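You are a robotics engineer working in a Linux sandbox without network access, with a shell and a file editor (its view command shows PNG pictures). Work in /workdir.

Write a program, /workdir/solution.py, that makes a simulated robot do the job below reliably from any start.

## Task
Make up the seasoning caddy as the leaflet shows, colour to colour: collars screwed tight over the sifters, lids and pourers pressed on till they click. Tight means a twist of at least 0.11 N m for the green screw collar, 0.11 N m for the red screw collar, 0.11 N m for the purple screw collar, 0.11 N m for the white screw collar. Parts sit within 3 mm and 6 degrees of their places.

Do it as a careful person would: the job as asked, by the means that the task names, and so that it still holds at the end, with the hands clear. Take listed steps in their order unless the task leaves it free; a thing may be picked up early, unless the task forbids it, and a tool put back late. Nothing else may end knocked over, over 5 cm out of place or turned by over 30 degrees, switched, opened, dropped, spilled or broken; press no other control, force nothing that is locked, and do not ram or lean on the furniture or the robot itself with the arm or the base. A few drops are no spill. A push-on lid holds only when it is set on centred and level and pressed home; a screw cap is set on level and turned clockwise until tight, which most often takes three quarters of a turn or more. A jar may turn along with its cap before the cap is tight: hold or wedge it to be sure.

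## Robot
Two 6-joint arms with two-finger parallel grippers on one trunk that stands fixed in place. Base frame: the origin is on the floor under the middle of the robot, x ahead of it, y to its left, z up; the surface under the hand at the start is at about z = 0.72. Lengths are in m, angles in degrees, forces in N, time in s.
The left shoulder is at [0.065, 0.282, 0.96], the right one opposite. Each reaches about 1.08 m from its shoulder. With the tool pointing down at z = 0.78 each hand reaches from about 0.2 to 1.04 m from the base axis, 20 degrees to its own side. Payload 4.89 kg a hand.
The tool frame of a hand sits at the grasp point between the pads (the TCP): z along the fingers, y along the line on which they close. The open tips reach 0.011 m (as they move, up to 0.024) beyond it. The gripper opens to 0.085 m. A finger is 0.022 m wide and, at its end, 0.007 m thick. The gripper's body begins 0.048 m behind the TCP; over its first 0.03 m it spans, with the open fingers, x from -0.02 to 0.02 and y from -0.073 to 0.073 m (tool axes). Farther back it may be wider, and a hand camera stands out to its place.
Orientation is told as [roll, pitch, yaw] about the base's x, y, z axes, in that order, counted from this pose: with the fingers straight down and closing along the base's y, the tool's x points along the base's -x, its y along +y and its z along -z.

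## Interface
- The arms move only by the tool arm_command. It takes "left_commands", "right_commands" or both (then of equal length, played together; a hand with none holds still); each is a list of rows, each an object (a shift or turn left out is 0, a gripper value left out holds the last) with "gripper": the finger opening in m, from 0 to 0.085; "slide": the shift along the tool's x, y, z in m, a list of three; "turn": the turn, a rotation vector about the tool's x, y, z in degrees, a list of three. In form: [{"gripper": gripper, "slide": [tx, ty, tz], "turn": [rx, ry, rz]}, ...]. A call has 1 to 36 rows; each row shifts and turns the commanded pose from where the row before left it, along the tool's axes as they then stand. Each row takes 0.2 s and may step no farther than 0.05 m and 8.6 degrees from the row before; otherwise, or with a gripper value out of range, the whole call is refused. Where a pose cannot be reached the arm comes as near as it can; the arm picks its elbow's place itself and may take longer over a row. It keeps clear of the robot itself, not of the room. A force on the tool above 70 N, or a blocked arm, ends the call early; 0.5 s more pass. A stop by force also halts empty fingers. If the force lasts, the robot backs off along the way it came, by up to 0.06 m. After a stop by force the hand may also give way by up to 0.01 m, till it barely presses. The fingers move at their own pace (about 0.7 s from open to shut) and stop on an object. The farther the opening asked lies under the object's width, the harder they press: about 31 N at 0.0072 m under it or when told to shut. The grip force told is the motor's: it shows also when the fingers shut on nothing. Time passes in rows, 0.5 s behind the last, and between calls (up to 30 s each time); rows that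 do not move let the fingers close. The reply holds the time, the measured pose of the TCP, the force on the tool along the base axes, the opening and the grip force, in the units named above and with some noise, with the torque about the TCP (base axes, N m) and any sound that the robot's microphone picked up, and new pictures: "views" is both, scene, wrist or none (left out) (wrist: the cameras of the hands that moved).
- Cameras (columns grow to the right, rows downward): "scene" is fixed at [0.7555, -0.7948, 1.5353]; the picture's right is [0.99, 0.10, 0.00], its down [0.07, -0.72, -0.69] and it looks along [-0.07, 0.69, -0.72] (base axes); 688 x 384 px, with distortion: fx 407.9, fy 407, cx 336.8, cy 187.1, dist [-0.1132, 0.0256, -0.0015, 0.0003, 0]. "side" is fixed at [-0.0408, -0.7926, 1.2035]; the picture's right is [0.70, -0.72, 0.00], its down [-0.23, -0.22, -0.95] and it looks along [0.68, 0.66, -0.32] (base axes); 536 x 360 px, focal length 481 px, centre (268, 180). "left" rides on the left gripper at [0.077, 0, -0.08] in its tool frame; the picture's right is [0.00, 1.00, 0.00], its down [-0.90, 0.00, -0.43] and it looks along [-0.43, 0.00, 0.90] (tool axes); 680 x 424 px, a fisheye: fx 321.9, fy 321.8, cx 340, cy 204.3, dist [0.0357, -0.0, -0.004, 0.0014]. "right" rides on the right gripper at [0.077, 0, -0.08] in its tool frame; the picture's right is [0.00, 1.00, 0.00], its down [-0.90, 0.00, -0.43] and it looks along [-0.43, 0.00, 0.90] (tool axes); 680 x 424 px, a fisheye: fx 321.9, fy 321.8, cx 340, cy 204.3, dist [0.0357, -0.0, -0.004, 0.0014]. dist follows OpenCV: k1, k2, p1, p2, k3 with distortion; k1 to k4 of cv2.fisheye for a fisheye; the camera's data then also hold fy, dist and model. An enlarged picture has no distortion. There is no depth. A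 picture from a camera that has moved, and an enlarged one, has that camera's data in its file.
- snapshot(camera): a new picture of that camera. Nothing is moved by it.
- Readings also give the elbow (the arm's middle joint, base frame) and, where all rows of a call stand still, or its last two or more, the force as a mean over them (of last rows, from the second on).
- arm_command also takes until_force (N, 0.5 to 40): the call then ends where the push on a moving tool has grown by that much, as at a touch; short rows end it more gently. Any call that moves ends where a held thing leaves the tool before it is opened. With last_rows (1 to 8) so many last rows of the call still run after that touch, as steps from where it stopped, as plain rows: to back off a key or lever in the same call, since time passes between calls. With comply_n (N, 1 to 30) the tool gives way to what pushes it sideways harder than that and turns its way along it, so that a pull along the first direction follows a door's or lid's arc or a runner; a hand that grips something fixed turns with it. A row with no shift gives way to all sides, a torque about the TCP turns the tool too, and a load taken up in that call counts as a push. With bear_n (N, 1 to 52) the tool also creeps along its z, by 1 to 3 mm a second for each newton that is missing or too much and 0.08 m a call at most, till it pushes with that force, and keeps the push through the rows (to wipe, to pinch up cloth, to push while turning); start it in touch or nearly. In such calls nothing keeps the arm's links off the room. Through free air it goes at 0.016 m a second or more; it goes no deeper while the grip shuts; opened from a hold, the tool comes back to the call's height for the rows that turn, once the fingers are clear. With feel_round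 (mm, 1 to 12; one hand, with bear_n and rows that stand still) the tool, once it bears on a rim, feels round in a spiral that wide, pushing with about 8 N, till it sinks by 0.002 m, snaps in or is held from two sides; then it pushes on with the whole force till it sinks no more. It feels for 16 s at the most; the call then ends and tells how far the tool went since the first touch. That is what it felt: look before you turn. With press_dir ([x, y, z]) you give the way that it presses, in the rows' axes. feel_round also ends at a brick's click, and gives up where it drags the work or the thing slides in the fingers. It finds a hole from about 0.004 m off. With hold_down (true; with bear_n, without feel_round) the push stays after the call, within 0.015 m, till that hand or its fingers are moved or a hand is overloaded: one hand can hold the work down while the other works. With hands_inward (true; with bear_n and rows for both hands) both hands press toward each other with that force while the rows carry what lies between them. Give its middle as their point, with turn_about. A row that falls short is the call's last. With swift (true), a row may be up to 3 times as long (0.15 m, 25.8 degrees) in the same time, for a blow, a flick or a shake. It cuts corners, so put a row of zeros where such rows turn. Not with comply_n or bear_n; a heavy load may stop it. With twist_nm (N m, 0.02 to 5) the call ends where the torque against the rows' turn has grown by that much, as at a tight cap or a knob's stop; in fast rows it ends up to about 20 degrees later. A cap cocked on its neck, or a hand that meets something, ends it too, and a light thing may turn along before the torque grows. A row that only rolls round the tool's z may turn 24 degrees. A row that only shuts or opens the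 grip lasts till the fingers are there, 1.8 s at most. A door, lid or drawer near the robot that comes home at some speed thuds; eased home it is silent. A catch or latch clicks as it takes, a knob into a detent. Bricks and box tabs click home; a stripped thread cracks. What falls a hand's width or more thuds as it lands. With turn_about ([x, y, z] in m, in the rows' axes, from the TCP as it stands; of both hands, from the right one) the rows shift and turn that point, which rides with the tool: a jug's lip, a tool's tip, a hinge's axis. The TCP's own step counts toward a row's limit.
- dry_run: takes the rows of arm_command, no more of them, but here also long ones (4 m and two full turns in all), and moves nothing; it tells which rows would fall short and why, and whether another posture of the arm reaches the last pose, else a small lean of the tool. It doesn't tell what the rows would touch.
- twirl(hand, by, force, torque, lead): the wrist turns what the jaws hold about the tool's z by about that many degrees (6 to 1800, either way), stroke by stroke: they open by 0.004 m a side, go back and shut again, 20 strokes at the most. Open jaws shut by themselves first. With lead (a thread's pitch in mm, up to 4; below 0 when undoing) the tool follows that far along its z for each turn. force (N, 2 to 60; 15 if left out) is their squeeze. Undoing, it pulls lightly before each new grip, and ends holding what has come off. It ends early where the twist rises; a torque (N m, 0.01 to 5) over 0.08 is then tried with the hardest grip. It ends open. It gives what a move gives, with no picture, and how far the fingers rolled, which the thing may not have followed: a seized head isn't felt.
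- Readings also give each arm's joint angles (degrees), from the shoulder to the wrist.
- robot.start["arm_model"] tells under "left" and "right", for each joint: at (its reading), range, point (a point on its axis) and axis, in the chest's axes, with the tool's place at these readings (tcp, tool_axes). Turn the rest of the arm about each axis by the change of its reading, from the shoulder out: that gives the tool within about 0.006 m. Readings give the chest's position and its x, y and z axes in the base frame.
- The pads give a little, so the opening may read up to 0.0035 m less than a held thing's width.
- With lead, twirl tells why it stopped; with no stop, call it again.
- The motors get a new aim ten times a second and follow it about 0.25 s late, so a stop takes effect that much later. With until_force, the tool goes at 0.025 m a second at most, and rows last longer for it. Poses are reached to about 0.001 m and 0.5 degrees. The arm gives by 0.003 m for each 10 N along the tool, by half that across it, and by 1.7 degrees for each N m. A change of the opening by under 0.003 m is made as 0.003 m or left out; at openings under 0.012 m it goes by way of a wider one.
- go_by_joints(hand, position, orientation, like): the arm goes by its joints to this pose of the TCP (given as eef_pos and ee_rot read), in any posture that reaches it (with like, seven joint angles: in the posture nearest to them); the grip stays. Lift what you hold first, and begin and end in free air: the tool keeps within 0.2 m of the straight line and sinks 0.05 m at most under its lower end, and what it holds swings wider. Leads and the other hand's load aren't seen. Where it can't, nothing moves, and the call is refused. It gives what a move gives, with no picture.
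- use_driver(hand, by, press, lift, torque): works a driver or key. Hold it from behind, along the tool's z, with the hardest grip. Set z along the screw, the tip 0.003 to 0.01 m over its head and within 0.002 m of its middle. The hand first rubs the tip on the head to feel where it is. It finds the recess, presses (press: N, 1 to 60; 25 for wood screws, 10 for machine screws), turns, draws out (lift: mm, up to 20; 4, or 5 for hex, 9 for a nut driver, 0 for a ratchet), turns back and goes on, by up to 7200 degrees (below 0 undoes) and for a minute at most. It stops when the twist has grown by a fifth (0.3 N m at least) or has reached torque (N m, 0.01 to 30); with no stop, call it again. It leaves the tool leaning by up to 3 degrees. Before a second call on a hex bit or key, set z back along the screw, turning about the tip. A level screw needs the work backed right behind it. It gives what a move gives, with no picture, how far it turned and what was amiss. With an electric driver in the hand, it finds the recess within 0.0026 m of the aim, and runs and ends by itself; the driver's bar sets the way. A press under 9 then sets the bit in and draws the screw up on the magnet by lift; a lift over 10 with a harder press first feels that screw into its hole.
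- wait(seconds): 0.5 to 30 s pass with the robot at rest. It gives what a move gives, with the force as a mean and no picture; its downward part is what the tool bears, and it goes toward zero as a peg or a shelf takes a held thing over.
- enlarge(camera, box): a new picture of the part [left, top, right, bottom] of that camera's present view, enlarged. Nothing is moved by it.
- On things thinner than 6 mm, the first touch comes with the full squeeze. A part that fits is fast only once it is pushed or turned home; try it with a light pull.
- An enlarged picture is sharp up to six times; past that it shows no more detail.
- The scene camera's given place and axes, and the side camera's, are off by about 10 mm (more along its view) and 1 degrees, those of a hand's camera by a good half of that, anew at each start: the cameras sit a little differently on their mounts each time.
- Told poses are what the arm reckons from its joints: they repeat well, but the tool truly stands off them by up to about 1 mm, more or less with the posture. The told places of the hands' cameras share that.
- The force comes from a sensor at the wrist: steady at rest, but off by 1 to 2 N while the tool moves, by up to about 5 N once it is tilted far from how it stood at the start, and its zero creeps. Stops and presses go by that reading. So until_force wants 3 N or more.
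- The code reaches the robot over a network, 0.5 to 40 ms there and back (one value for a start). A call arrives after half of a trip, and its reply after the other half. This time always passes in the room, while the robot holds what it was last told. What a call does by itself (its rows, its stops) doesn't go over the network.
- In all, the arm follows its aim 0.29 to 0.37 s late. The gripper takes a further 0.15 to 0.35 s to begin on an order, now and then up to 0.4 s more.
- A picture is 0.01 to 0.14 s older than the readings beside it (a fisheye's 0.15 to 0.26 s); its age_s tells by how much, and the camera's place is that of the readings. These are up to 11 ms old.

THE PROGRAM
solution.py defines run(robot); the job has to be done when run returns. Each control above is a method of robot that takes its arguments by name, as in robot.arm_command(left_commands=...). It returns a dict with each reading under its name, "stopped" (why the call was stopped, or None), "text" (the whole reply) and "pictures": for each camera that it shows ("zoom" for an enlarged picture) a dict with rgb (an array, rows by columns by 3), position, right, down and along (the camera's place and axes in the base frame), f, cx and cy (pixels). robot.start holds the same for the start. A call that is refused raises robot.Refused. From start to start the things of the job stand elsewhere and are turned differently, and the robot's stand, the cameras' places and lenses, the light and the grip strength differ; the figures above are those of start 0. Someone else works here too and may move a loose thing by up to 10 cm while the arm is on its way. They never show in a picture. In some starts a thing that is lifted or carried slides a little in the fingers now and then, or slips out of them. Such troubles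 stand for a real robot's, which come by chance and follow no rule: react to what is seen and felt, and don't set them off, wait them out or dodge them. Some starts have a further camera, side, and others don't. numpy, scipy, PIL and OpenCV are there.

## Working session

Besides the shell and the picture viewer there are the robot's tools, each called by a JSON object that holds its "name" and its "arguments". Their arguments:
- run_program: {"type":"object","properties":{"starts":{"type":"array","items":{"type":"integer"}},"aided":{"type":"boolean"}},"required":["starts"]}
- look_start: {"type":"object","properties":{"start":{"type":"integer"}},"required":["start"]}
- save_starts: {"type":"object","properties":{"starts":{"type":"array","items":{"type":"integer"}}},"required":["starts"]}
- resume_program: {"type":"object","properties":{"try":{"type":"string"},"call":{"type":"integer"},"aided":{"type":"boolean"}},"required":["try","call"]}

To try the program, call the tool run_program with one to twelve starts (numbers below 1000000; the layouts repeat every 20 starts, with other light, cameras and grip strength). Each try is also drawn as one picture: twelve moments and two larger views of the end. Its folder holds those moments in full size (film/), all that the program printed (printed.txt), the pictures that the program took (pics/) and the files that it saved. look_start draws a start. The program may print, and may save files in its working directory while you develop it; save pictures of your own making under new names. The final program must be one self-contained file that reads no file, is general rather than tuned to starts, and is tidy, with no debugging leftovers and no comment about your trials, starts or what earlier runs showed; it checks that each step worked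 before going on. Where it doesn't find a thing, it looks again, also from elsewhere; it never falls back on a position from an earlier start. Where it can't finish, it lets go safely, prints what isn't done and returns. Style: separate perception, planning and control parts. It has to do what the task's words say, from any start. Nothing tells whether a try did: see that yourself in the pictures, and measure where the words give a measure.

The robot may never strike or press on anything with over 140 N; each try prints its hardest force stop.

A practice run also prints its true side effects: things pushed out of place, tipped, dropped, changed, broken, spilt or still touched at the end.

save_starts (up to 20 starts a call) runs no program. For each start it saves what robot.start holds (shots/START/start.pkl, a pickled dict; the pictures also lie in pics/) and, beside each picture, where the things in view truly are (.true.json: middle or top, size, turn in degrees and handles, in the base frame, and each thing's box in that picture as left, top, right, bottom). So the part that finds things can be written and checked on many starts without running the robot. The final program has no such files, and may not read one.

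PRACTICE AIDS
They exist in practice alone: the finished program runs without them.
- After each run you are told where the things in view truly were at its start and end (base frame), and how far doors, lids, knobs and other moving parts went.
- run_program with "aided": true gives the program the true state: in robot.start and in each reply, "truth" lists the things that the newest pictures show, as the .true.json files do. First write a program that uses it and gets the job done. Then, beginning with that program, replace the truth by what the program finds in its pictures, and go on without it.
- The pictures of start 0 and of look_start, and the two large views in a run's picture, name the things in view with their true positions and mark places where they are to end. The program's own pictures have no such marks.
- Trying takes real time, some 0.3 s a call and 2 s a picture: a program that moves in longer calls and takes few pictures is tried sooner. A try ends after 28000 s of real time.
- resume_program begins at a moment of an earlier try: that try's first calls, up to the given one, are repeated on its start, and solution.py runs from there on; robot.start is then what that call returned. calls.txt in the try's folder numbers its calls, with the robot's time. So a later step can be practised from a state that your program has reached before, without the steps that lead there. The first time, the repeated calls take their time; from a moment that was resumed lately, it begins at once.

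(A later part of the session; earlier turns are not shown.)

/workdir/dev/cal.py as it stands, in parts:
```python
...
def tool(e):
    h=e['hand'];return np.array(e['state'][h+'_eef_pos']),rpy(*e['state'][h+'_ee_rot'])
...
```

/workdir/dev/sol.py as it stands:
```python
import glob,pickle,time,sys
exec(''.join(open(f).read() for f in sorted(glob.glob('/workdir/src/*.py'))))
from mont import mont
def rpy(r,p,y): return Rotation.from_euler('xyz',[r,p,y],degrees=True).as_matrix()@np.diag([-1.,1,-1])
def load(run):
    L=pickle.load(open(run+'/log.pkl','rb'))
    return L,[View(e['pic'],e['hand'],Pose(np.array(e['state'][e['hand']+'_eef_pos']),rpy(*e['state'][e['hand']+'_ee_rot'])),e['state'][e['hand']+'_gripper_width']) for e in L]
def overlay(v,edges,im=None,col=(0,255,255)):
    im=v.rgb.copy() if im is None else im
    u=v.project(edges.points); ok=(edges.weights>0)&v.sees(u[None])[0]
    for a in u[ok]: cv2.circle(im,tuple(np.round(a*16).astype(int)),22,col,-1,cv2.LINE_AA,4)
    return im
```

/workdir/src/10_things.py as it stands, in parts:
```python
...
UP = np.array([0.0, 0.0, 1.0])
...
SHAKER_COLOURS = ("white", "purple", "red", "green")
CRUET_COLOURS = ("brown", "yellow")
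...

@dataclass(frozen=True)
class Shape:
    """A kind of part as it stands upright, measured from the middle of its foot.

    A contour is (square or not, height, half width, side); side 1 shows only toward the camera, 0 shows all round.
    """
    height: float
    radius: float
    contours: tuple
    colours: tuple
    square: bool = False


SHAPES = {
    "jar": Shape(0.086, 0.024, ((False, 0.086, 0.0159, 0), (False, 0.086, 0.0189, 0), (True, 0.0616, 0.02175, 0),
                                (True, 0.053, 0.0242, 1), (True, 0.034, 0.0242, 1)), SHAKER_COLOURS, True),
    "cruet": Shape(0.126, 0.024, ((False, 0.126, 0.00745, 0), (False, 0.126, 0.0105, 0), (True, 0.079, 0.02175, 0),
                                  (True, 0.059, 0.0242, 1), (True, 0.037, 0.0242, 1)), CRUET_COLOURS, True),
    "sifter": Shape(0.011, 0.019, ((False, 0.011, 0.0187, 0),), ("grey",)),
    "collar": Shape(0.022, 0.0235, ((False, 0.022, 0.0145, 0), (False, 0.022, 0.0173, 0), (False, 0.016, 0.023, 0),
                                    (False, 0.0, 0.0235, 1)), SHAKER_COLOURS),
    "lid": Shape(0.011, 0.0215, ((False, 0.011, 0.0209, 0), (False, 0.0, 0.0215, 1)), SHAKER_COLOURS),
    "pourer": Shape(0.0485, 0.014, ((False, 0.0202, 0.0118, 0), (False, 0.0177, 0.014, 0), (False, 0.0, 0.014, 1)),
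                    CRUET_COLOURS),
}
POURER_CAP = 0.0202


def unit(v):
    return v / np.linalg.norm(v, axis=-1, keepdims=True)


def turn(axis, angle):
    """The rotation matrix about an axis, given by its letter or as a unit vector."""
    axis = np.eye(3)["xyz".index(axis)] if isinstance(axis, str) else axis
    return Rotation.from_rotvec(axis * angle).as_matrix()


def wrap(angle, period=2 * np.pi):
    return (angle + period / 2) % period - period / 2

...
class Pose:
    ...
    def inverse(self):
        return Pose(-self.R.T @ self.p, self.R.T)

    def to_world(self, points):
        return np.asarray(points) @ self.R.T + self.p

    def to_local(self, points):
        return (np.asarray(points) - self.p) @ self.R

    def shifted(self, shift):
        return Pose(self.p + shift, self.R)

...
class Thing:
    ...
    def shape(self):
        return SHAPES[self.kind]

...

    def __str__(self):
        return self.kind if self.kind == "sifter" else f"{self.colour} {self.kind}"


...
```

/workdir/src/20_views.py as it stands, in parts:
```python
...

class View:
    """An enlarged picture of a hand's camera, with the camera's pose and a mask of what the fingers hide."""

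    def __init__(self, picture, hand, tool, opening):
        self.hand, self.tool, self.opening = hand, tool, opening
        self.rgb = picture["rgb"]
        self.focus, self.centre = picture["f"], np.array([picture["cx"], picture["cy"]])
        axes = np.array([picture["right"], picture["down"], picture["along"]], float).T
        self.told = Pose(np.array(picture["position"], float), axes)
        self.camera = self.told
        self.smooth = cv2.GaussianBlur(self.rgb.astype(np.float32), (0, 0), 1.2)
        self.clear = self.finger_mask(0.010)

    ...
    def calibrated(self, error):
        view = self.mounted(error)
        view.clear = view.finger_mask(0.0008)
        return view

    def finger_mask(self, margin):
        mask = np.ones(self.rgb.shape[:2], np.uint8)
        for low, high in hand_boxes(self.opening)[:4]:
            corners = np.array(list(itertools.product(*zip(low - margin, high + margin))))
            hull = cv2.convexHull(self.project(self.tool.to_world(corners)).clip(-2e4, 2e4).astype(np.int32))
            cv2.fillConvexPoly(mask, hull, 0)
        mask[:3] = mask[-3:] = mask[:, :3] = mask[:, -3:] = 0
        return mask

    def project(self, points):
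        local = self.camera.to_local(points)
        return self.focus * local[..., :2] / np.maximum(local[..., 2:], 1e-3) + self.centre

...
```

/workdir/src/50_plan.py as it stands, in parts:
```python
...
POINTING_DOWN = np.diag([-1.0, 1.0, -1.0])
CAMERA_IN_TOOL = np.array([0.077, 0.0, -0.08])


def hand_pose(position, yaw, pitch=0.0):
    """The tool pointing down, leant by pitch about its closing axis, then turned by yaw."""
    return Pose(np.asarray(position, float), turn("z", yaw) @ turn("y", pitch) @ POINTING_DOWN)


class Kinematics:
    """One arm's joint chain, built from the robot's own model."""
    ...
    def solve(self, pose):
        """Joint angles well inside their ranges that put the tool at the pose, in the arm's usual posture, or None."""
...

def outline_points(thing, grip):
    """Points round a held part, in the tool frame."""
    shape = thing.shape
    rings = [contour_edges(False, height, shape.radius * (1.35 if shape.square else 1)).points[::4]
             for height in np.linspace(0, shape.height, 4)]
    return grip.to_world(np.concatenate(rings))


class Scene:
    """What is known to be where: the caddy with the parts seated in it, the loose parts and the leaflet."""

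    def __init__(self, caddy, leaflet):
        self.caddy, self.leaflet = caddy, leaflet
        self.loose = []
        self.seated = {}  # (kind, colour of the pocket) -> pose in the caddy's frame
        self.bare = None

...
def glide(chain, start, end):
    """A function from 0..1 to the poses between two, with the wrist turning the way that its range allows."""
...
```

```bash
cd /workdir; cat dev/t1.py dev/t4.py; python3 - <<'E'
import pickle
s=pickle.load(open('shots/0/start.pkl','rb'))
print(s.keys())
print({k:(v if k!='rgb' else v.shape) for k,v in s['pictures']['right'].items()})
print(s['arm_model']['right'])
print(s['text'][:1500])
import json
for t in json.load(open('shots/0/pics/000_scene.true.json')) if False else []: print(t)
E
ls shots/0 shots/0/pics; python3 -c "
import json,glob
d=json.load(open(sorted(glob.glob('/workdir/shots/0/pics/*scene*.true.json'))[0]))
print(json.dumps(d)[:2500])"
```

```text
from sol import *
for run in sys.argv[1:]:
    L,V=load(run); t=time.time()
    sv=[v for v,e in zip(V,L) if v.hand=='right' and e['tag']=='survey']
    c,s=search_caddy(sv)
    E,c2,q=calibrate([v for v,e in zip(V,L) if e['tag']=='caddy'],sv,c)
    # left camera (offline only): coarse search over its mount shift
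    best=None; lv=[v for v in V if v.hand=='left']; ed=caddy_edges().placed(c2)
    for dx in (-0.008,0,0.008):
      for dy in (-0.008,0,0.008):
        e0=np.array([dx,dy,0,0,0,0]); x,ql=align(lambda x:[(v.mounted(e0+x),ed) for v in lv],[.005]*3+[.01]*3,(.006,.004,.003,.002,.0015,.001))
        if best is None or ql>best[0]: best=(ql,e0+x)
    E['left']=best[1]
    T=[t for t in L[0]['truth'] if 'caddy' in t['name']][0]
    print(run[-7:],round(s,2),round(q,2),round(best[0],2),((c2.p-T['centre'])[:2]*1000).round(1),round(np.degrees(c2.yaw)-T['yaw'],2),{h:np.r_[e[:3]*1000,np.degrees(e[3:])].round(1).tolist() for h,e in E.items()},round(time.time()-t,1))
    pickle.dump((E,c2.p,c2.R),open(run+'/cal.pkl','wb'))
from sol import *
ims=[]
for run in sys.argv[1:]:
    L,V=load(run); E,p,R=pickle.load(open(run+'/cal.pkl','rb')); caddy=Pose(p,R)
    V=[v.calibrated(E[v.hand]) for v,e in zip(V,L) if e['tag']=='survey']
    t=time.time(); lf=find_leaflet(V,caddy)
    def out(m):
        l=lf.to_local(m); return (abs(caddy.to_local(m)[:2])<np.array(CADDY_HALF)+0.005).all() or (l[0]>0 and abs(l[1])<0.21) or l[0]>0.19
    D=detect(V,WORK_AREA,list(SHAPES),out)
    names=[str(d) for d in D]; want=['sifter']*4+[f'{c} {k}' for k in SHAPES if k!='sifter' for c in SHAPES[k].colours]
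    extra=[]
    for d in D:
        if str(d) in want: want.remove(str(d)); low=d.score
        else: extra.append((str(d),round(float(d.score),2),d.middle[:2].round(3).tolist()))
    print(run,lf.p[:2].round(3),np.degrees(lf.yaw).round(),'missing',want,'extra',extra,'lowest',round(low,2),round(time.time()-t,1))
    plan=Plan(WORK_AREA,0.002); im=plan.mean(V,0.005,lambda p:p)[0].astype(np.uint8)[::-1].copy()
    px=lambda p:(int((p[0]-WORK_AREA[0])/0.002),im.shape[0]-int((p[1]-WORK_AREA[1])/0.002))
    for d in D:
        cv2.putText(im,d.colour[:1]+d.kind[:2]+('L' if d.lying else ''),px(d.middle+[0.015,0,0]),0,0.4,(0,255,255),1)
        if d.lying: cv2.line(im,px(d.middle),px(d.pose.to_world(UP*0.05)),(255,0,255))
    cv2.polylines(im,[np.array([px(lf.to_world([a,b,0])) for a,b in((0,.21),(0,-.21),(.19,-.21),(.19,.21))])],True,(255,0,0))
    ims.append(im)
while len(ims)%5: ims.append(ims[0]*0)
cv2.imwrite('v/a.png',cv2.resize(np.vstack([np.hstack(ims[i:i+5]) for i in range(0,len(ims),5)]),None,fx=.9,fy=.9,interpolation=cv2.INTER_AREA)[...,::-1])
dict_keys(['stopped', 'text', 'time_s', 'left_eef_pos', 'left_ee_rot', 'left_force', 'left_ft_torque', 'left_gripper_width', 'left_finger_force', 'left_joint angles', 'left_elbow', 'right_eef_pos', 'right_ee_rot', 'right_force', 'right_ft_torque', 'right_gripper_width', 'right_finger_force', 'right_joint angles', 'right_elbow', 'chest position', 'chest axes', 'pictures', 'arm_model'])
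{'position': array([ 0.5175, -0.2154,  1.068 ]), 'right': array([ 8.e-04,  1.e+00, -5.e-04]), 'down': array([ 9.025e-01, -5.000e-04,  4.307e-01]), 'along': array([ 4.307e-01, -8.000e-04, -9.025e-01]), 'f': 321.9, 'cx': 340.0, 'cy': 204.3, 'fy': 321.8, 'dist': array([ 0.0357, -0.    , -0.004 ,  0.0014]), 'model': 'fisheye', 'age_s': 0.232, 'rgb': (424, 680, 3)}
{'at': [7.44, 12.36, 0.0, 99.49, 111.86, 89.99, 7.44], 'range': [[-170.0, 170.0], [-95.0, 112.0], [0.0, 0.0], [2.0, 164.0], [-66.0, 273.0], [-170.0, 170.0], [-175.0, 175.0]], 'point': [[0.06, -0.42, 0.0], [0.0421, -0.2832, 0.0], [0.0421, -0.2832, 0.0], [0.1493, -0.4013, 0.4152], [0.5101, -0.3542, 0.2693], [0.4936, -0.2282, 0.2693], [0.5928, -0.2153, 0.1693]], 'axis': [[0.0, 0.0, 1.0], [-0.1295, 0.9916, 0.0], [0.0, 0.0, 0.0], [-0.1295, 0.9916, 0.0], [0.1295, -0.9916, 0.0], [-0.9916, -0.1295, -0.0001], [0.0001, 0.0001, -1.0]], 'slides': [False, False, False, False, False, False, False], 'tcp': [0.5928, -0.2153, 0.0272], 'tool_axes': [[-1.0, 0.0001, -0.0001], [0.0001, 1.0, 0.0001], [0.0001, 0.0001, -1.0]]}
time_s: 0.0
left_eef_pos: [0.7059, 0.3105, 1.0032]
left_ee_rot: [-0.1, 0.0, 0.0]
left_force: [0.0, 0.0, 0.0]
left_ft_torque: [0.0, 0.0, 0.0]
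left_gripper_width: 0.0853
left_finger_force: 0.1
left_joint angles: [-2.2, 22.7, 0.0, 83.1, 105.8, 89.9, -2.2]
left_elbow: [0.2241, 0.4188, 1.352]
right_eef_pos: [0.5928, -0.2153, 0.9873]
right_ee_rot: [0.0, 0.0, 0.0]
right_force: [0.0, 0.0, 0.0]
right_ft_torque: [0.0, 0.0, 0.0]
right_gripper_width: 0.0853
right_finger_force: 0.0
right_joint angles: [7.4, 12.4, 0.0, 99.5, 111.9, 90.0, 7.4]
right_elbow: [0.1491, -0.401, 1.3749]
chest position: [-0.0001, -0.0001, 0.9599]
chest axes: [[1.0, 0.0, 0.0], [0.0, 1.0, 0.0], [0.0, 0.0, 1.0]]
shots/0:
pics
start.pkl

shots/0/pics:
000_left.json
000_left.png
000_left.true.json
000_right.json
000_right.png
000_right.true.json
000_scene.json
000_scene.png
000_scene.true.json
000_side.json
000_side.png
000_side.true.json
{"time_s": 0.0, "things": [{"name": "oak caddy", "centre": [0.615, -0.1, 0.739], "size": [0.262, 0.178, 0.038], "yaw": -90.0, "tilt": 0, "foot_top_z": [0.72, 0.758], "box": [258, 155, 341, 243]}, {"name": "oregano jar", "centre": [0.474, -0.22, 0.763], "size": [0.048, 0.048, 0.086], "yaw": 74.0, "tilt": 0, "foot_top_z": [0.72, 0.806], "box": [223, 204, 252, 242]}, {"name": "steel sifter", "centre": [0.673, 0.199, 0.725], "size": [0.038, 0.038, 0.011], "yaw": -31.0, "tilt": 0, "foot_top_z": [0.72, 0.731], "box": [330, 124, 342, 134]}, {"name": "chilli jar", "centre": [0.753, -0.336, 0.763], "size": [0.048, 0.048, 0.086], "yaw": -19.0, "tilt": 0, "foot_top_z": [0.72, 0.806], "box": [338, 256, 365, 295]}, {"name": "steel sifter", "centre": [0.442, -0.01, 0.725], "size": [0.038, 0.038, 0.011], "yaw": -55.0, "tilt": 0, "foot_top_z": [0.72, 0.731], "box": [240, 165, 254, 176]}, {"name": "garlic jar", "centre": [0.773, -0.208, 0.763], "size": [0.048, 0.048, 0.086], "yaw": -98.0, "tilt": 0, "foot_top_z": [0.72, 0.806], "box":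 [351, 210, 375, 247]}, {"name": "steel sifter", "centre": [0.853, 0.234, 0.725], "size": [0.038, 0.038, 0.011], "yaw": 13.0, "tilt": 0, "foot_top_z": [0.72, 0.731], "box": [388, 121, 399, 130]}, {"name": "parmesan jar", "centre": [0.769, -0.082, 0.763], "size": [0.048, 0.048, 0.086], "yaw": -13.0, "tilt": 0, "foot_top_z": [0.72, 0.806], "box": [353, 171, 375, 206]}, {"name": "steel sifter", "centre": [0.7, 0.275, 0.725], "size": [0.038, 0.038, 0.011], "yaw": -127.0, "tilt": 0, "foot_top_z": [0.72, 0.731], "box": [340, 111, 353, 119]}, {"name": "oil cruet", "centre": [0.651, -0.412, 0.783], "size": [0.048, 0.048, 0.126], "yaw": 179.0, "tilt": 0, "foot_top_z": [0.72, 0.846], "box": [284, 277, 313, 323]}, {"name": "vinegar cruet", "centre": [0.879, -0.443, 0.783], "size": [0.048, 0.048, 0.126], "yaw": -153.0, "tilt": 0, "foot_top_z": [0.72, 0.846], "box": [394, 301, 431, 347]}, {"name": "green screw collar", "centre": [0.686, 0.127, 0.731], "size": [0.047, 0.047, 0.022], "yaw": 156.0, "tilt": 0, "foot_top_z": [0.72, 0.742], "box": [330, 136, 346, 151]}, {"name": "green shaker lid", "centre": [0.481, 0.203, 0.725], "size": [0.043, 0.043, 0.011], "yaw": -156.0, "tilt": 0, "foot_top_z": [0.72, 0.731]}, {"name": "red screw collar", "centre": [0.512, 0.094, 0.731], "size": [0.047, 0.047, 0.022], "yaw": 78.0, "tilt": 0, "foot_top_z": [0.72, 0.742], "box": [273, 142, 287, 155]}, {"name": "red shaker lid", "centre": [0.863, 0.153, 0.725], "size": [0.043
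```

View /workdir/start0/pics/000_scene.png

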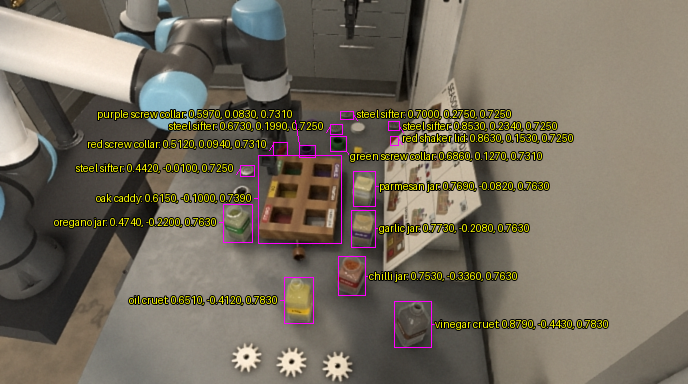

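```bash
cd /workdir; cat > src/60_arm.py <<'E'
# ======================================================================================================================
# Control: one arm with its hand and camera
# ======================================================================================================================

ROW_SHIFT, ROW_TURN, ROWS_PER_CALL = 0.047, np.radians(8.2), 36
FULL_OPENING = 0.085


class Setback(Exception):
    """A step did not work out."""


def rows_through(poses):
    steps = [a.inverse() @ b for a, b in zip(poses, poses[1:])]
    return [{"slide": step.p.tolist(), "turn": Rotation.from_matrix(step.R).as_rotvec(degrees=True).tolist()}
            for step in steps]


def pose_gap(a, b):
    """The distance and the angle between two poses."""
    return np.linalg.norm(a.p - b.p), Rotation.from_matrix(a.R.T @ b.R).magnitude()


class Arm:
    def __init__(self, robot, hand, readings):
        self.robot, self.hand, self.readings = robot, hand, readings
        chest = Pose(np.array(readings["chest position"]), np.array(readings["chest axes"]).T)
        self.chain = Kinematics(readings["arm_model"][hand], chest)
        self.lens = readings["pictures"][hand]
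        self.camera_in_tool = self.pose.inverse() @ camera_pose(self.lens)
        self.mount_error = None
        self.held = None  # the part in the fingers, with its pose in the tool frame

    def reading(self, name):
        return np.array(self.readings[f"{self.hand}_{name}"])

    @property
    def pose(self):
        R = Rotation.from_euler("xyz", self.reading("ee_rot"), degrees=True).as_matrix()
        return Pose(self.reading("eef_pos"), R @ POINTING_DOWN)

    @property
    def opening(self):
        return float(self.reading("gripper_width"))

    def call(self, name, **arguments):
        reply = getattr(self.robot, name)(**arguments)
        self.readings.update(reply)
        return reply

    def send(self, rows, **options):
        return self.call("arm_command", **{self.hand + "_commands": rows}, **options)

    def move(self, target, pace=1.0):
        """Goes straight to the pose through free air, easing in and out, and checks that it got there."""
        between, length, angle = glide(self.chain, self.pose, target)
        shares = np.linspace(0, 1, int(1.5 * max(length / ROW_SHIFT, angle / ROW_TURN) / pace) + 2)
        rows = rows_through([between(share ** 2 * (3 - 2 * share)) for share in shares]) + [{}]
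        for first in range(0, len(rows), ROWS_PER_CALL):
            stopped = self.send(rows[first:first + ROWS_PER_CALL])["stopped"]
            if stopped:
                raise Setback(f"the {self.hand} arm was stopped: {stopped}")
        distance, angle = pose_gap(self.pose, target)
        if distance > 0.006 or angle > np.radians(3):
            raise Setback(f"the {self.hand} arm fell short by {distance * 1000:.0f} mm")

    def settle(self, target):
        """Goes to the pose as exactly as the arm can."""
        for _ in range(3):
            distance, angle = pose_gap(self.pose, target)
            if distance < 0.00025 and angle < np.radians(0.2):
                return
            self.move(target)

    def rise(self, height):
        """Goes straight up, unless the tool is that high already."""
        if height > self.pose.p[2] + 0.001:
            self.move(self.pose.shifted(UP * (height - self.pose.p[2])), pace=0.6)

    def feel_toward(self, target, force, row=0.004):
        """Goes slowly to the pose, but ends at a touch. Returns whether something was touched."""
        between, length, _ = glide(self.chain, self.pose, target)
        poses = [between(share) for share in np.linspace(0, 1, min(int(length / row), ROWS_PER_CALL - 2) + 2)]
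        return bool(self.send(rows_through(poses) + [{}], until_force=force)["stopped"])

    def set_opening(self, opening):
        self.send([{"gripper": float(np.clip(opening, 0, FULL_OPENING))}, {}])

    def picture(self, box):
        view = View(self.robot.enlarge(camera=self.hand, box=box)["pictures"]["zoom"], self.hand, self.pose, self.opening)
        return view if self.mount_error is None else view.calibrated(self.mount_error)

    def look(self, points):
        """An enlarged picture that takes in the points, as far as the camera can see them."""
        local = (self.pose @ self.camera_in_tool).to_local(points).reshape(-1, 1, 3)
        local[..., 2] = np.maximum(local[..., 2], 0.01)
        lens = self.lens
        matrix = np.array([[lens["f"], 0, lens["cx"]], [0, lens["fy"], lens["cy"]], [0, 0, 1]])
        pixels = cv2.fisheye.projectPoints(local, np.zeros(3), np.zeros(3), matrix, lens["dist"])[0][:, 0]
        size = np.array(lens["rgb"].shape[1::-1])
        low, high = pixels.min(0).clip(0, size), pixels.max(0).clip(0, size)
        half = np.clip((high - low).max() / 2 + 22, 60, size.min() / 2)
        middle = np.clip((low + high) / 2, half, size - half)
        return self.picture([int(value) for value in (*(middle - half), *(middle + half))])

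    def look_below(self):
        """A wide picture of the table straight under the camera."""
        height, width = self.lens["rgb"].shape[:2]
        return self.picture([int(0.23 * width), 0, int(0.77 * width), int(0.54 * height)])


E
python3 - <<'E'
import re
p='/workdir/src/20_views.py'; s=open(p).read()
s=s.replace('''class View:
''','''def camera_pose(picture):
    axes = np.array([picture["right"], picture["down"], picture["along"]], float).T
    return Pose(np.array(picture["position"], float), axes)


class View:
''',1)
s=s.replace('''        axes = np.array([picture["right"], picture["down"], picture["along"]], float).T
        self.told = Pose(np.array(picture["position"], float), axes)
        self.camera = self.told
''','''        self.camera = self.told = camera_pose(picture)
''')
s=s.replace('''            corners = np.array(list(itertools.product(*zip(low - margin, high + margin))))
            hull = cv2.convexHull(self.project(self.tool.to_world(corners)).clip(-2e4, 2e4).astype(np.int32))
            cv2.fillConvexPoly(mask, hull, 0)
        mask[:3] = mask[-3:] = mask[:, :3] = mask[:, -3:] = 0
        return mask
''','''            self.blank(mask, self.tool.to_world(list(itertools.product(*zip(low - margin, high + margin)))))
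        mask[:3] = mask[-3:] = mask[:, :3] = mask[:, -3:] = 0
        return mask

    def blank(self, mask, points):
        cv2.fillConvexPoly(mask, cv2.convexHull(self.project(points).clip(-2e4, 2e4).astype(np.int32)), 0)

    def without(self, things):
        """This view with whatever these things hide masked out."""
        view = copy.copy(self)
        view.clear = self.clear.copy()
        for thing in things:
            self.blank(view.clear, thing.outline())
        return view
''')
open(p,'w').write(s)
p='/workdir/src/10_things.py'; s=open(p).read()
s=s.replace('''    def __str__(self):''','''    def outline(self):
        """Points all round the part, in rings from its foot to its top."""
        angles = np.radians(np.arange(22.5 / 2, 360, 22.5))
        circle = np.stack([np.cos(angles), np.sin(angles), 0 * angles], 1)
        square = np.array([(x, y, 0) for x in (-1, -0.5, 0, 0.5, 1) for y in (-1, -0.5, 0, 0.5, 1) if 1 in (abs(x), abs(y))])
        return self.pose.to_world(np.concatenate([(square if is_square else circle) * half + UP * height
                                                  for is_square, height, half in self.shape.hull]))

    def at(self, pose):
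        return Thing(self.kind, self.colour, pose, self.score)

    def __str__(self):''')
a=s.index('@dataclass(frozen=True)'); b=s.index('def unit(v)')
s=s[:a]+'''@dataclass(frozen=True)
class Shape:
    """A kind of part as it stands upright, measured from the middle of its foot.

    A contour is (square or not, height, half width, side); side 1 shows only toward the camera, 0 shows all round.
    The hull is made of rings given in the same way, without the side.
    """
    height: float
    radius: float
    contours: tuple
    hull: tuple
    colours: tuple
    square: bool = False


POURER_CAP = 0.0202
SHAPES = {
    "jar": Shape(0.086, 0.024,
                 ((False, 0.086, 0.0159, 0), (False, 0.086, 0.0189, 0), (True, 0.0616, 0.02175, 0),
                  (True, 0.053, 0.0242, 1), (True, 0.034, 0.0242, 1)),
                 ((True, 0, 0.024), (True, 0.033, 0.024), (True, 0.066, 0.024), (False, 0.086, 0.0195)),
                 SHAKER_COLOURS, True),
    "cruet": Shape(0.126, 0.024,
                   ((False, 0.126, 0.00745, 0), (False, 0.126, 0.0105, 0), (True, 0.079, 0.02175, 0),
                    (True, 0.059, 0.0242, 1), (True, 0.037, 0.0242, 1)),
                   ((True, 0, 0.024), (True, 0.045, 0.024), (True, 0.089, 0.024), (False, 0.126, 0.011)),
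                   CRUET_COLOURS, True),
    "sifter": Shape(0.011, 0.019, ((False, 0.011, 0.0187, 0),), ((False, 0, 0.0148), (False, 0.011, 0.0194)), ("grey",)),
    "collar": Shape(0.022, 0.0235,
                    ((False, 0.022, 0.0145, 0), (False, 0.022, 0.0173, 0), (False, 0.016, 0.023, 0),
                     (False, 0.0, 0.0235, 1)),
                    ((False, 0, 0.024), (False, 0.016, 0.024), (False, 0.022, 0.0185)), SHAKER_COLOURS),
    "lid": Shape(0.011, 0.0215, ((False, 0.011, 0.0209, 0), (False, 0.0, 0.0215, 1)),
                 ((False, 0, 0.022), (False, 0.011, 0.022)), SHAKER_COLOURS),
    "pourer": Shape(0.0485, 0.014, ((False, POURER_CAP, 0.0118, 0), (False, 0.0177, 0.014, 0), (False, 0.0, 0.014, 1)),
                    ((False, 0, 0.0145), (False, POURER_CAP, 0.0145), (False, 0.0485, 0.003)), CRUET_COLOURS),
}


'''+s[b:]
open(p,'w').write(s)
p='/workdir/src/50_plan.py'; s=open(p).read()
a=s.index('def outline_points'); b=s.index('class Scene')
s=s[:a]+s[b:]
s=s.replace('CAMERA_IN_TOOL = np.array([0.077, 0.0, -0.08])\n','')
open(p,'w').write(s)
E
cat > dev/e4.py <<'E'
def run(robot):
    rd=dict(robot.start); R=Arm(robot,'right',rd); L=Arm(robot,'left',rd)
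    L.move(hand_pose((0.35,0.55,1.08),0)); R.move(hand_pose((0.55,-0.2,1.08),0))
    print(R.pose.p, R.reading('ee_rot'))
    # do rows start from the commanded or the measured pose?
    p0=R.pose.p
    for i in range(3):
        R.send([{'slide':[0,0.045,0]}]*3); print('a',R.pose.p-p0)
        R.send([{'slide':[0,-0.045,0]}]*3); print('b',R.pose.p-p0)
    R.send([{}]); print('c',R.pose.p-p0)
    for s in (0.0003,0.0003,0.0005,0.001):
        p0=R.pose.p; R.send([{'slide':[s,0,0]},{}]); print(s,R.pose.p-p0)
    first=True
    for z in (0.75,0.92):
      for y in (0.3,0.2,0.1,0,-0.1,-0.2,-0.3,-0.4,-0.5,-0.6):
        line=''
        for x in (0.2,0.25,0.3,0.35,0.4,0.5,0.7,0.8,0.85,0.9,0.95):
            T=hand_pose((x,y,z),0); mine=R.chain.solve(T) is not None
            if mine and x in (0.5,0.7) and y<0.1: line+=' .+'; continue
            r=robot.dry_run(right_commands=rows_through([R.pose,hand_pose((x,y,max(z,0.92)),0),T]))
            bad='short' in r['text'] and 'No row' not in r['text'] and 'no row' not in r['text']
            if first or (x,y,z) in((0.25,0.3,0.75),(0.25,-0.4,0.75),(0.5,0.2,0.75),(0.3,-0.2,0.75)): print((x,y,z),r.keys(),r['text'][:500]); first=False
            line+=' '+('x' if bad else 'o')+('+' if mine else '-')
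        print(z,y,line)
E
cat > build.sh <<'E'
#!/bin/bash
# build.sh            -> final solution.py ; build.sh dev/x.py ... -> solution.py with these dev files appended
cd /workdir; cat src/*.py "$@" > solution.py; python3 -m py_compile solution.py && rm -rf __pycache__
E
chmod +x build.sh; ./build.sh dev/e4.py
```

```text
(no output)
```

{"name": "run_program", "arguments": {"starts": [0], "aided": true}}

```text
start 0: the program ran to its end; ended at 25 s after 205 calls; force stops 0; side effects: none; picture: runs/006_start0/film.png
truly, at the start (base frame, m): oak caddy middle [0.615, -0.1, 0.739], turned -90.0 degrees; oregano jar middle [0.474, -0.22, 0.763], turned 74.0 degrees; steel sifter middle [0.673, 0.199, 0.725], turned -31.0 degrees; chilli jar middle [0.753, -0.336, 0.763], turned -19.0 degrees; steel sifter middle [0.442, -0.01, 0.725], turned -55.0 degrees; garlic jar middle [0.773, -0.208, 0.763], turned -98.0 degrees; steel sifter middle [0.853, 0.234, 0.725], turned 13.0 degrees; parmesan jar middle [0.769, -0.082, 0.763], turned -13.0 degrees; steel sifter middle [0.7, 0.275, 0.725], turned -127.0 degrees; oil cruet middle [0.651, -0.412, 0.783], turned 179.0 degrees; vinegar cruet middle [0.879, -0.443, 0.783], turned -153.0 degrees; green screw collar middle [0.686, 0.127, 0.731], turned 156.0 degrees; green shaker lid middle [0.481, 0.203, 0.725], turned -156.0 degrees; red screw collar middle [0.512, 0.094, 0.731], turned 78.0 degrees; red shaker lid middle [0.863, 0.153, 0.725], turned 10.0 degrees; purple screw collar middle [0.597, 0.083, 0.731], turned 55.0 degrees
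truly, at the end (base frame, m): oak caddy middle [0.615, -0.1, 0.739], turned -90.0 degrees; oregano jar middle [0.474, -0.22, 0.763], turned 74.0 degrees; steel sifter middle [0.673, 0.199, 0.725], turned -31.0 degrees; chilli jar middle [0.753, -0.336, 0.763], turned -19.0 degrees; steel sifter middle [0.442, -0.01, 0.725], turned -55.0 degrees; garlic jar middle [0.773, -0.208, 0.763], turned -98.0 degrees; steel sifter middle [0.853, 0.234, 0.725], turned 13.0 degrees; parmesan jar middle [0.769, -0.082, 0.763], turned -13.0 degrees; steel sifter middle [0.7, 0.275, 0.725], turned -127.0 degrees; oil cruet middle [0.651, -0.412, 0.783], turned 179.0 degrees; vinegar cruet middle [0.879, -0.443, 0.783], turned -153.0 degrees; green screw collar middle [0.686, 0.127, 0.731], turned 156.0 degrees; green shaker lid middle [0.481, 0.203, 0.725], turned -156.0 degrees; red screw collar middle [0.512, 0.094, 0.731], turned 78.0 degrees; red shaker lid middle [0.863, 0.153, 0.725], turned 10.0 degrees; purple screw collar middle [0.597, 0.083, 0.731], turned 55.0 degrees
[ 0.5495 -0.2006  1.0799] [0. 0. 0.]
a [0.0002 0.1359 0.0005]
b [ 0.0003 -0.0002  0.    ]
a [0.0005 0.1359 0.0004]
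b [ 0.0003  0.0006 -0.0002]
a [0.0007 0.1356 0.0002]
b [-1.e-04  2.e-04 -3.e-04]
c [ 0.      0.0005 -0.0003]
0.0003 [1.e-04 0.e+00 0.e+00]
0.0003 [0. 0. 0.]
0.0005 [-8.e-04  1.e-04 -1.e-04]
0.001 [-0.0012 -0.0002  0.0002]
(0.2, 0.3, 0.75) dict_keys(['stopped', 'text', 'right hand would fall short', 'truth', 'pictures']) right hand would fall short: row 1, 2 (row 1: the arm would meet the other arm; short by 0.104 m and 0.0 degrees; no clear posture reaches the last pose from here; it does with the tool turned by [21.0, 21.0, 0.0] degrees about the base axes)
(0.25, 0.3, 0.75) dict_keys(['stopped', 'text', 'right hand would fall short', 'truth', 'pictures']) right hand would fall short: row 1, 2 (row 1: the arm would meet the other arm; short by 0.081 m and 0.0 degrees; no clear posture reaches the last pose from here; it does with the tool turned by [11.0, 11.0, 0.0] degrees about the base axes)
0.75 0.3  x+ x+ x+ o+ o+ o+ x- x- x- x- x-
(0.5, 0.2, 0.75) dict_keys(['stopped', 'text', 'every row is in reach', 'truth', 'pictures']) every row is in reach
0.75 0.2  x+ o+ o+ o+ o+ o+ o+ x- x- x- x-
0.75 0.1  o+ o+ o+ o+ o+ o+ o+ o+ x- x- x-
0.75 0  o+ o+ o+ o+ o+ .+ .+ o+ o+ x- x-
0.75 -0.1  o- o+ o+ o+ o+ .+ .+ o+ o+ o+ x-
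(0.3, -0.2, 0.75) dict_keys(['stopped', 'text', 'every row is in reach', 'truth', 'pictures']) every row is in reach
0.75 -0.2  x- o- o- o+ o+ .+ .+ o+ o+ o+ x-
0.75 -0.3  x- x- x- o- o+ .+ .+ o+ o+ o+ o+
(0.25, -0.4, 0.75) dict_keys(['stopped', 'text', 'right hand would fall short', 'truth', 'pictures']) right hand would fall short: row 1, 2 (row 1: the arm would meet the robot's body; short by 0.008 m and 0.0 degrees; another posture of the arm reaches the last pose)
0.75 -0.4  x- x- x- o- o- .+ .+ o+ o+ o+ o+
0.75 -0.5  x- x- x- o- o- .+ .+ o+ o+ o+ o+
0.75 -0.6  x- x- o- o- o+ .+ .+ o+ o+ o+ x+
0.92 0.3  x+ x+ x+ o+ o+ o+ x- x- x- x- x-
0.92 0.2  x+ o+ o+ o+ o+ o+ o+ x- x- x- x-
0.92 0.1  o+ o+ o+ o+ o+ o+ o+ o- x- x- x-
0.92 0  o+ o+ o+ o+ o+ .+ .+ o+ o- x- x-
0.92 -0.1  o+ o+ o+ o+ o+ .+ .+ o+ o+ o- x-
0.92 -0.2  o+ o+ o+ o+ o+ .+ .+ o+ o+ o+ x-
0.92 -0.3  x- o- o+ o+ o+ .+ .+ o+ o+ o+ o-
0.92 -0.4  x- x- o- o+ o+ .+ .+ o+ o+ o+ o+
0.92 -0.5  x- x- o+ o+ o+ .+ .+ o+ o+ o+ o-
0.92 -0.6  o- o+ o+ o+ o+ .+ .+ o+ o+ o+ x-
```

```bash
cd /workdir; python3 - <<'E'
import json,glob,numpy as np
for s in range(20):
    T={}
    for f in glob.glob(f'shots/{s}/pics/*.true.json'):
        for t in json.load(open(f))['things']: T[(t['name'],tuple(t['centre']))]=t
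    out=[]
    for (n,c) in T:
        r=np.hypot(c[0]-0.06,c[1]+0.42); l=np.hypot(c[0]-0.06,c[1]-0.42)
        if min(r,l)<0.37 or min(r,l)>0.84: out.append((n,c[:2],round(r,2),round(l,2)))
    cad=[c for n,c in T if 'caddy' in n][0]
    print(s,cad[:2],round(np.hypot(cad[0]-0.06,cad[1]+0.42),2),out)
E
```

```text
0 (0.615, -0.1) 0.64 [('red shaker lid', (0.863, 0.153), np.float64(0.99), np.float64(0.85))]
1 (0.665, -0.1) 0.68 []
2 (0.615, -0.2) 0.6 [('green screw collar', (0.85, 0.087), np.float64(0.94), np.float64(0.86))]
3 (0.615, -0.1) 0.64 []
4 (0.516, -0.091) 0.56 [('oregano jar', (0.367, -0.385), np.float64(0.31), np.float64(0.86)), ('steel sifter', (0.244, 0.109), np.float64(0.56), np.float64(0.36)), ('garlic jar', (0.301, -0.279), np.float64(0.28), np.float64(0.74)), ('vinegar cruet', (0.321, -0.158), np.float64(0.37), np.float64(0.63))]
5 (0.679, -0.126) 0.69 [('steel sifter', (0.929, 0.207), np.float64(1.07), np.float64(0.89)), ('purple screw collar', (0.822, 0.028), np.float64(0.88), np.float64(0.86))]
6 (0.612, -0.044) 0.67 [('steel sifter', (0.934, 0.295), np.float64(1.13), np.float64(0.88))]
7 (0.442, -0.205) 0.44 [('steel sifter', (0.849, 0.117), np.float64(0.95), np.float64(0.85)), ('garlic jar', (0.395, -0.418), np.float64(0.34), np.float64(0.9))]
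8 (0.565, -0.05) 0.63 [('green screw collar', (0.343, 0.296), np.float64(0.77), np.float64(0.31))]
9 (0.526, -0.056) 0.59 [('chilli jar', (0.334, -0.37), np.float64(0.28), np.float64(0.84)), ('green shaker lid', (0.33, 0.179), np.float64(0.66), np.float64(0.36))]
10 (0.515, -0.1) 0.56 [('steel sifter', (0.246, 0.164), np.float64(0.61), np.float64(0.32)), ('parmesan jar', (0.266, -0.222), np.float64(0.29), np.float64(0.67))]
11 (0.518, -0.105) 0.56 [('garlic jar', (0.288, -0.277), np.float64(0.27), np.float64(0.73)), ('steel sifter', (0.344, 0.255), np.float64(0.73), np.float64(0.33)), ('parmesan jar', (0.376, -0.365), np.float64(0.32), np.float64(0.85))]
12 (0.615, -0.15) 0.62 [('chilli jar', (0.369, -0.308), np.float64(0.33), np.float64(0.79))]
13 (0.665, -0.15) 0.66 [('steel sifter', (0.894, 0.105), np.float64(0.99), np.float64(0.89)), ('oil cruet', (0.941, -0.42), np.float64(0.88), np.float64(1.22)), ('red shaker lid', (0.799, -0.013), np.float64(0.84), np.float64(0.86)), ('purple screw collar', (0.917, 0.188), np.float64(1.05), np.float64(0.89))]
14 (0.486, -0.199) 0.48 [('parmesan jar', (0.336, -0.355), np.float64(0.28), np.float64(0.82)), ('vinegar cruet', (0.394, -0.491), np.float64(0.34), np.float64(0.97))]
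15 (0.615, -0.25) 0.58 [('purple screw collar', (0.953, 0.024), np.float64(1.0), np.float64(0.98))]
16 (0.515, -0.15) 0.53 [('oregano jar', (0.28, -0.332), np.float64(0.24), np.float64(0.78))]
17 (0.515, -0.15) 0.53 [('chilli jar', (0.374, -0.493), np.float64(0.32), np.float64(0.97)), ('steel sifter', (0.884, 0.144), np.float64(1.0), np.float64(0.87)), ('parmesan jar', (0.286, -0.241), np.float64(0.29), np.float64(0.7)), ('vinegar cruet', (0.38, -0.399), np.float64(0.32), np.float64(0.88))]
18 (0.565, -0.15) 0.57 [('parmesan jar', (0.386, -0.316), np.float64(0.34), np.float64(0.8))]
19 (0.565, -0.15) 0.57 [('parmesan jar', (0.386, -0.382), np.float64(0.33), np.float64(0.87)), ('oil cruet', (0.372, -0.298), np.float64(0.34), np.float64(0.78)), ('green screw collar', (0.87, 0.151), np.float64(0.99), np.float64(0.85))]
```

```bash
cd /workdir; python3 - <<'E'
import sys; sys.path.insert(0,'dev')
import pickle,cv2,numpy as np
ims=[]
for s in (16,15,13):
    d=pickle.load(open(f'shots/{s}/start.pkl','rb')); print(s,list(d['pictures']),d['left_eef_pos'],d['right_eef_pos'])
    ims.append(np.hstack([cv2.resize(d['pictures'][k]['rgb'],(500,300),interpolation=cv2.INTER_AREA) for k in ('scene','left','right')]))
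cv2.imwrite('v/a.png',np.vstack(ims)[...,::-1])
for s in range(20):
    d=pickle.load(open(f'shots/{s}/start.pkl','rb')); print(np.round(d['left_eef_pos'],2),np.round(d['right_eef_pos'],2),np.round(d['left_ee_rot']),np.round(d['right_ee_rot']),end=' | ')
E
```

```text
16 ['scene', 'right', 'left', 'side'] [0.6281, 0.2399, 1.0225] [0.6051, -0.2122, 1.0318]
15 ['scene', 'right', 'left', 'side'] [0.5524, 0.0913, 1.0539] [0.6279, -0.3625, 1.0396]
13 ['scene', 'right', 'left', 'side'] [0.6751, 0.2342, 1.0082] [0.6942, -0.3135, 0.9861]
[0.71 0.31 1.  ] [ 0.59 -0.22  0.99] [-0.  0.  0.] [0. 0. 0.] | [0.62 0.22 1.04] [ 0.52 -0.22  1.04] [0. 0. 0.] [0. 0. 0.] | [0.61 0.19 1.05] [ 0.66 -0.4   1.03] [0. 0. 0.] [-0.  0.  0.] | [0.63 0.2  1.03] [ 0.63 -0.2   1.01] [0. 0. 0.] [ 0.  0. -0.] | [0.53 0.18 1.02] [ 0.67 -0.39  1.08] [0. 0. 0.] [0. 0. 0.] | [0.58 0.4  1.08] [ 0.55 -0.11  1.04] [0. 0. 0.] [0. 0. 0.] | [0.62 0.43 1.04] [ 0.55 -0.1   1.  ] [0. 0. 0.] [ 0. -0.  0.] | [0.62 0.14 0.97] [ 0.64 -0.4   1.07] [ 0. -0.  0.] [0. 0. 0.] | [0.54 0.39 1.01] [ 0.62 -0.15  1.07] [0. 0. 0.] [0. 0. 0.] | [0.63 0.47 1.03] [ 0.55 -0.12  1.07] [-0.  0.  0.] [0. 0. 0.] | [0.64 0.43 1.05] [ 0.54 -0.17  1.08] [0. 0. 0.] [0. 0. 0.] | [0.64 0.36 1.05] [ 0.58 -0.15  1.06] [-0. -0. -0.] [0. 0. 0.] | [0.61 0.29 1.03] [ 0.53 -0.18  1.  ] [0. 0. 0.] [0. 0. 0.] | [0.68 0.23 1.01] [ 0.69 -0.31  0.99] [0. 0. 0.] [-0.  0.  0.] | [0.69 0.38 1.  ] [ 0.59 -0.28  1.07] [0. 0. 0.] [0. 0. 0.] | [0.55 0.09 1.05] [ 0.63 -0.36  1.04] [0. 0. 0.] [-0.  0.  0.] | [0.63 0.24 1.02] [ 0.61 -0.21  1.03] [ 0.  0. -0.] [0. 0. 0.] | [0.61 0.27 1.01] [ 0.66 -0.28  1.01] [0. 0. 0.] [ 0. -0.  0.] | [0.55 0.25 0.98] [ 0.52 -0.21  1.03] [0. 0. 0.] [0. 0. 0.] | [0.66 0.27 1.07] [ 0.63 -0.26  1.07] [ 0. -0.  0.] [0. 0. 0.] | 
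```

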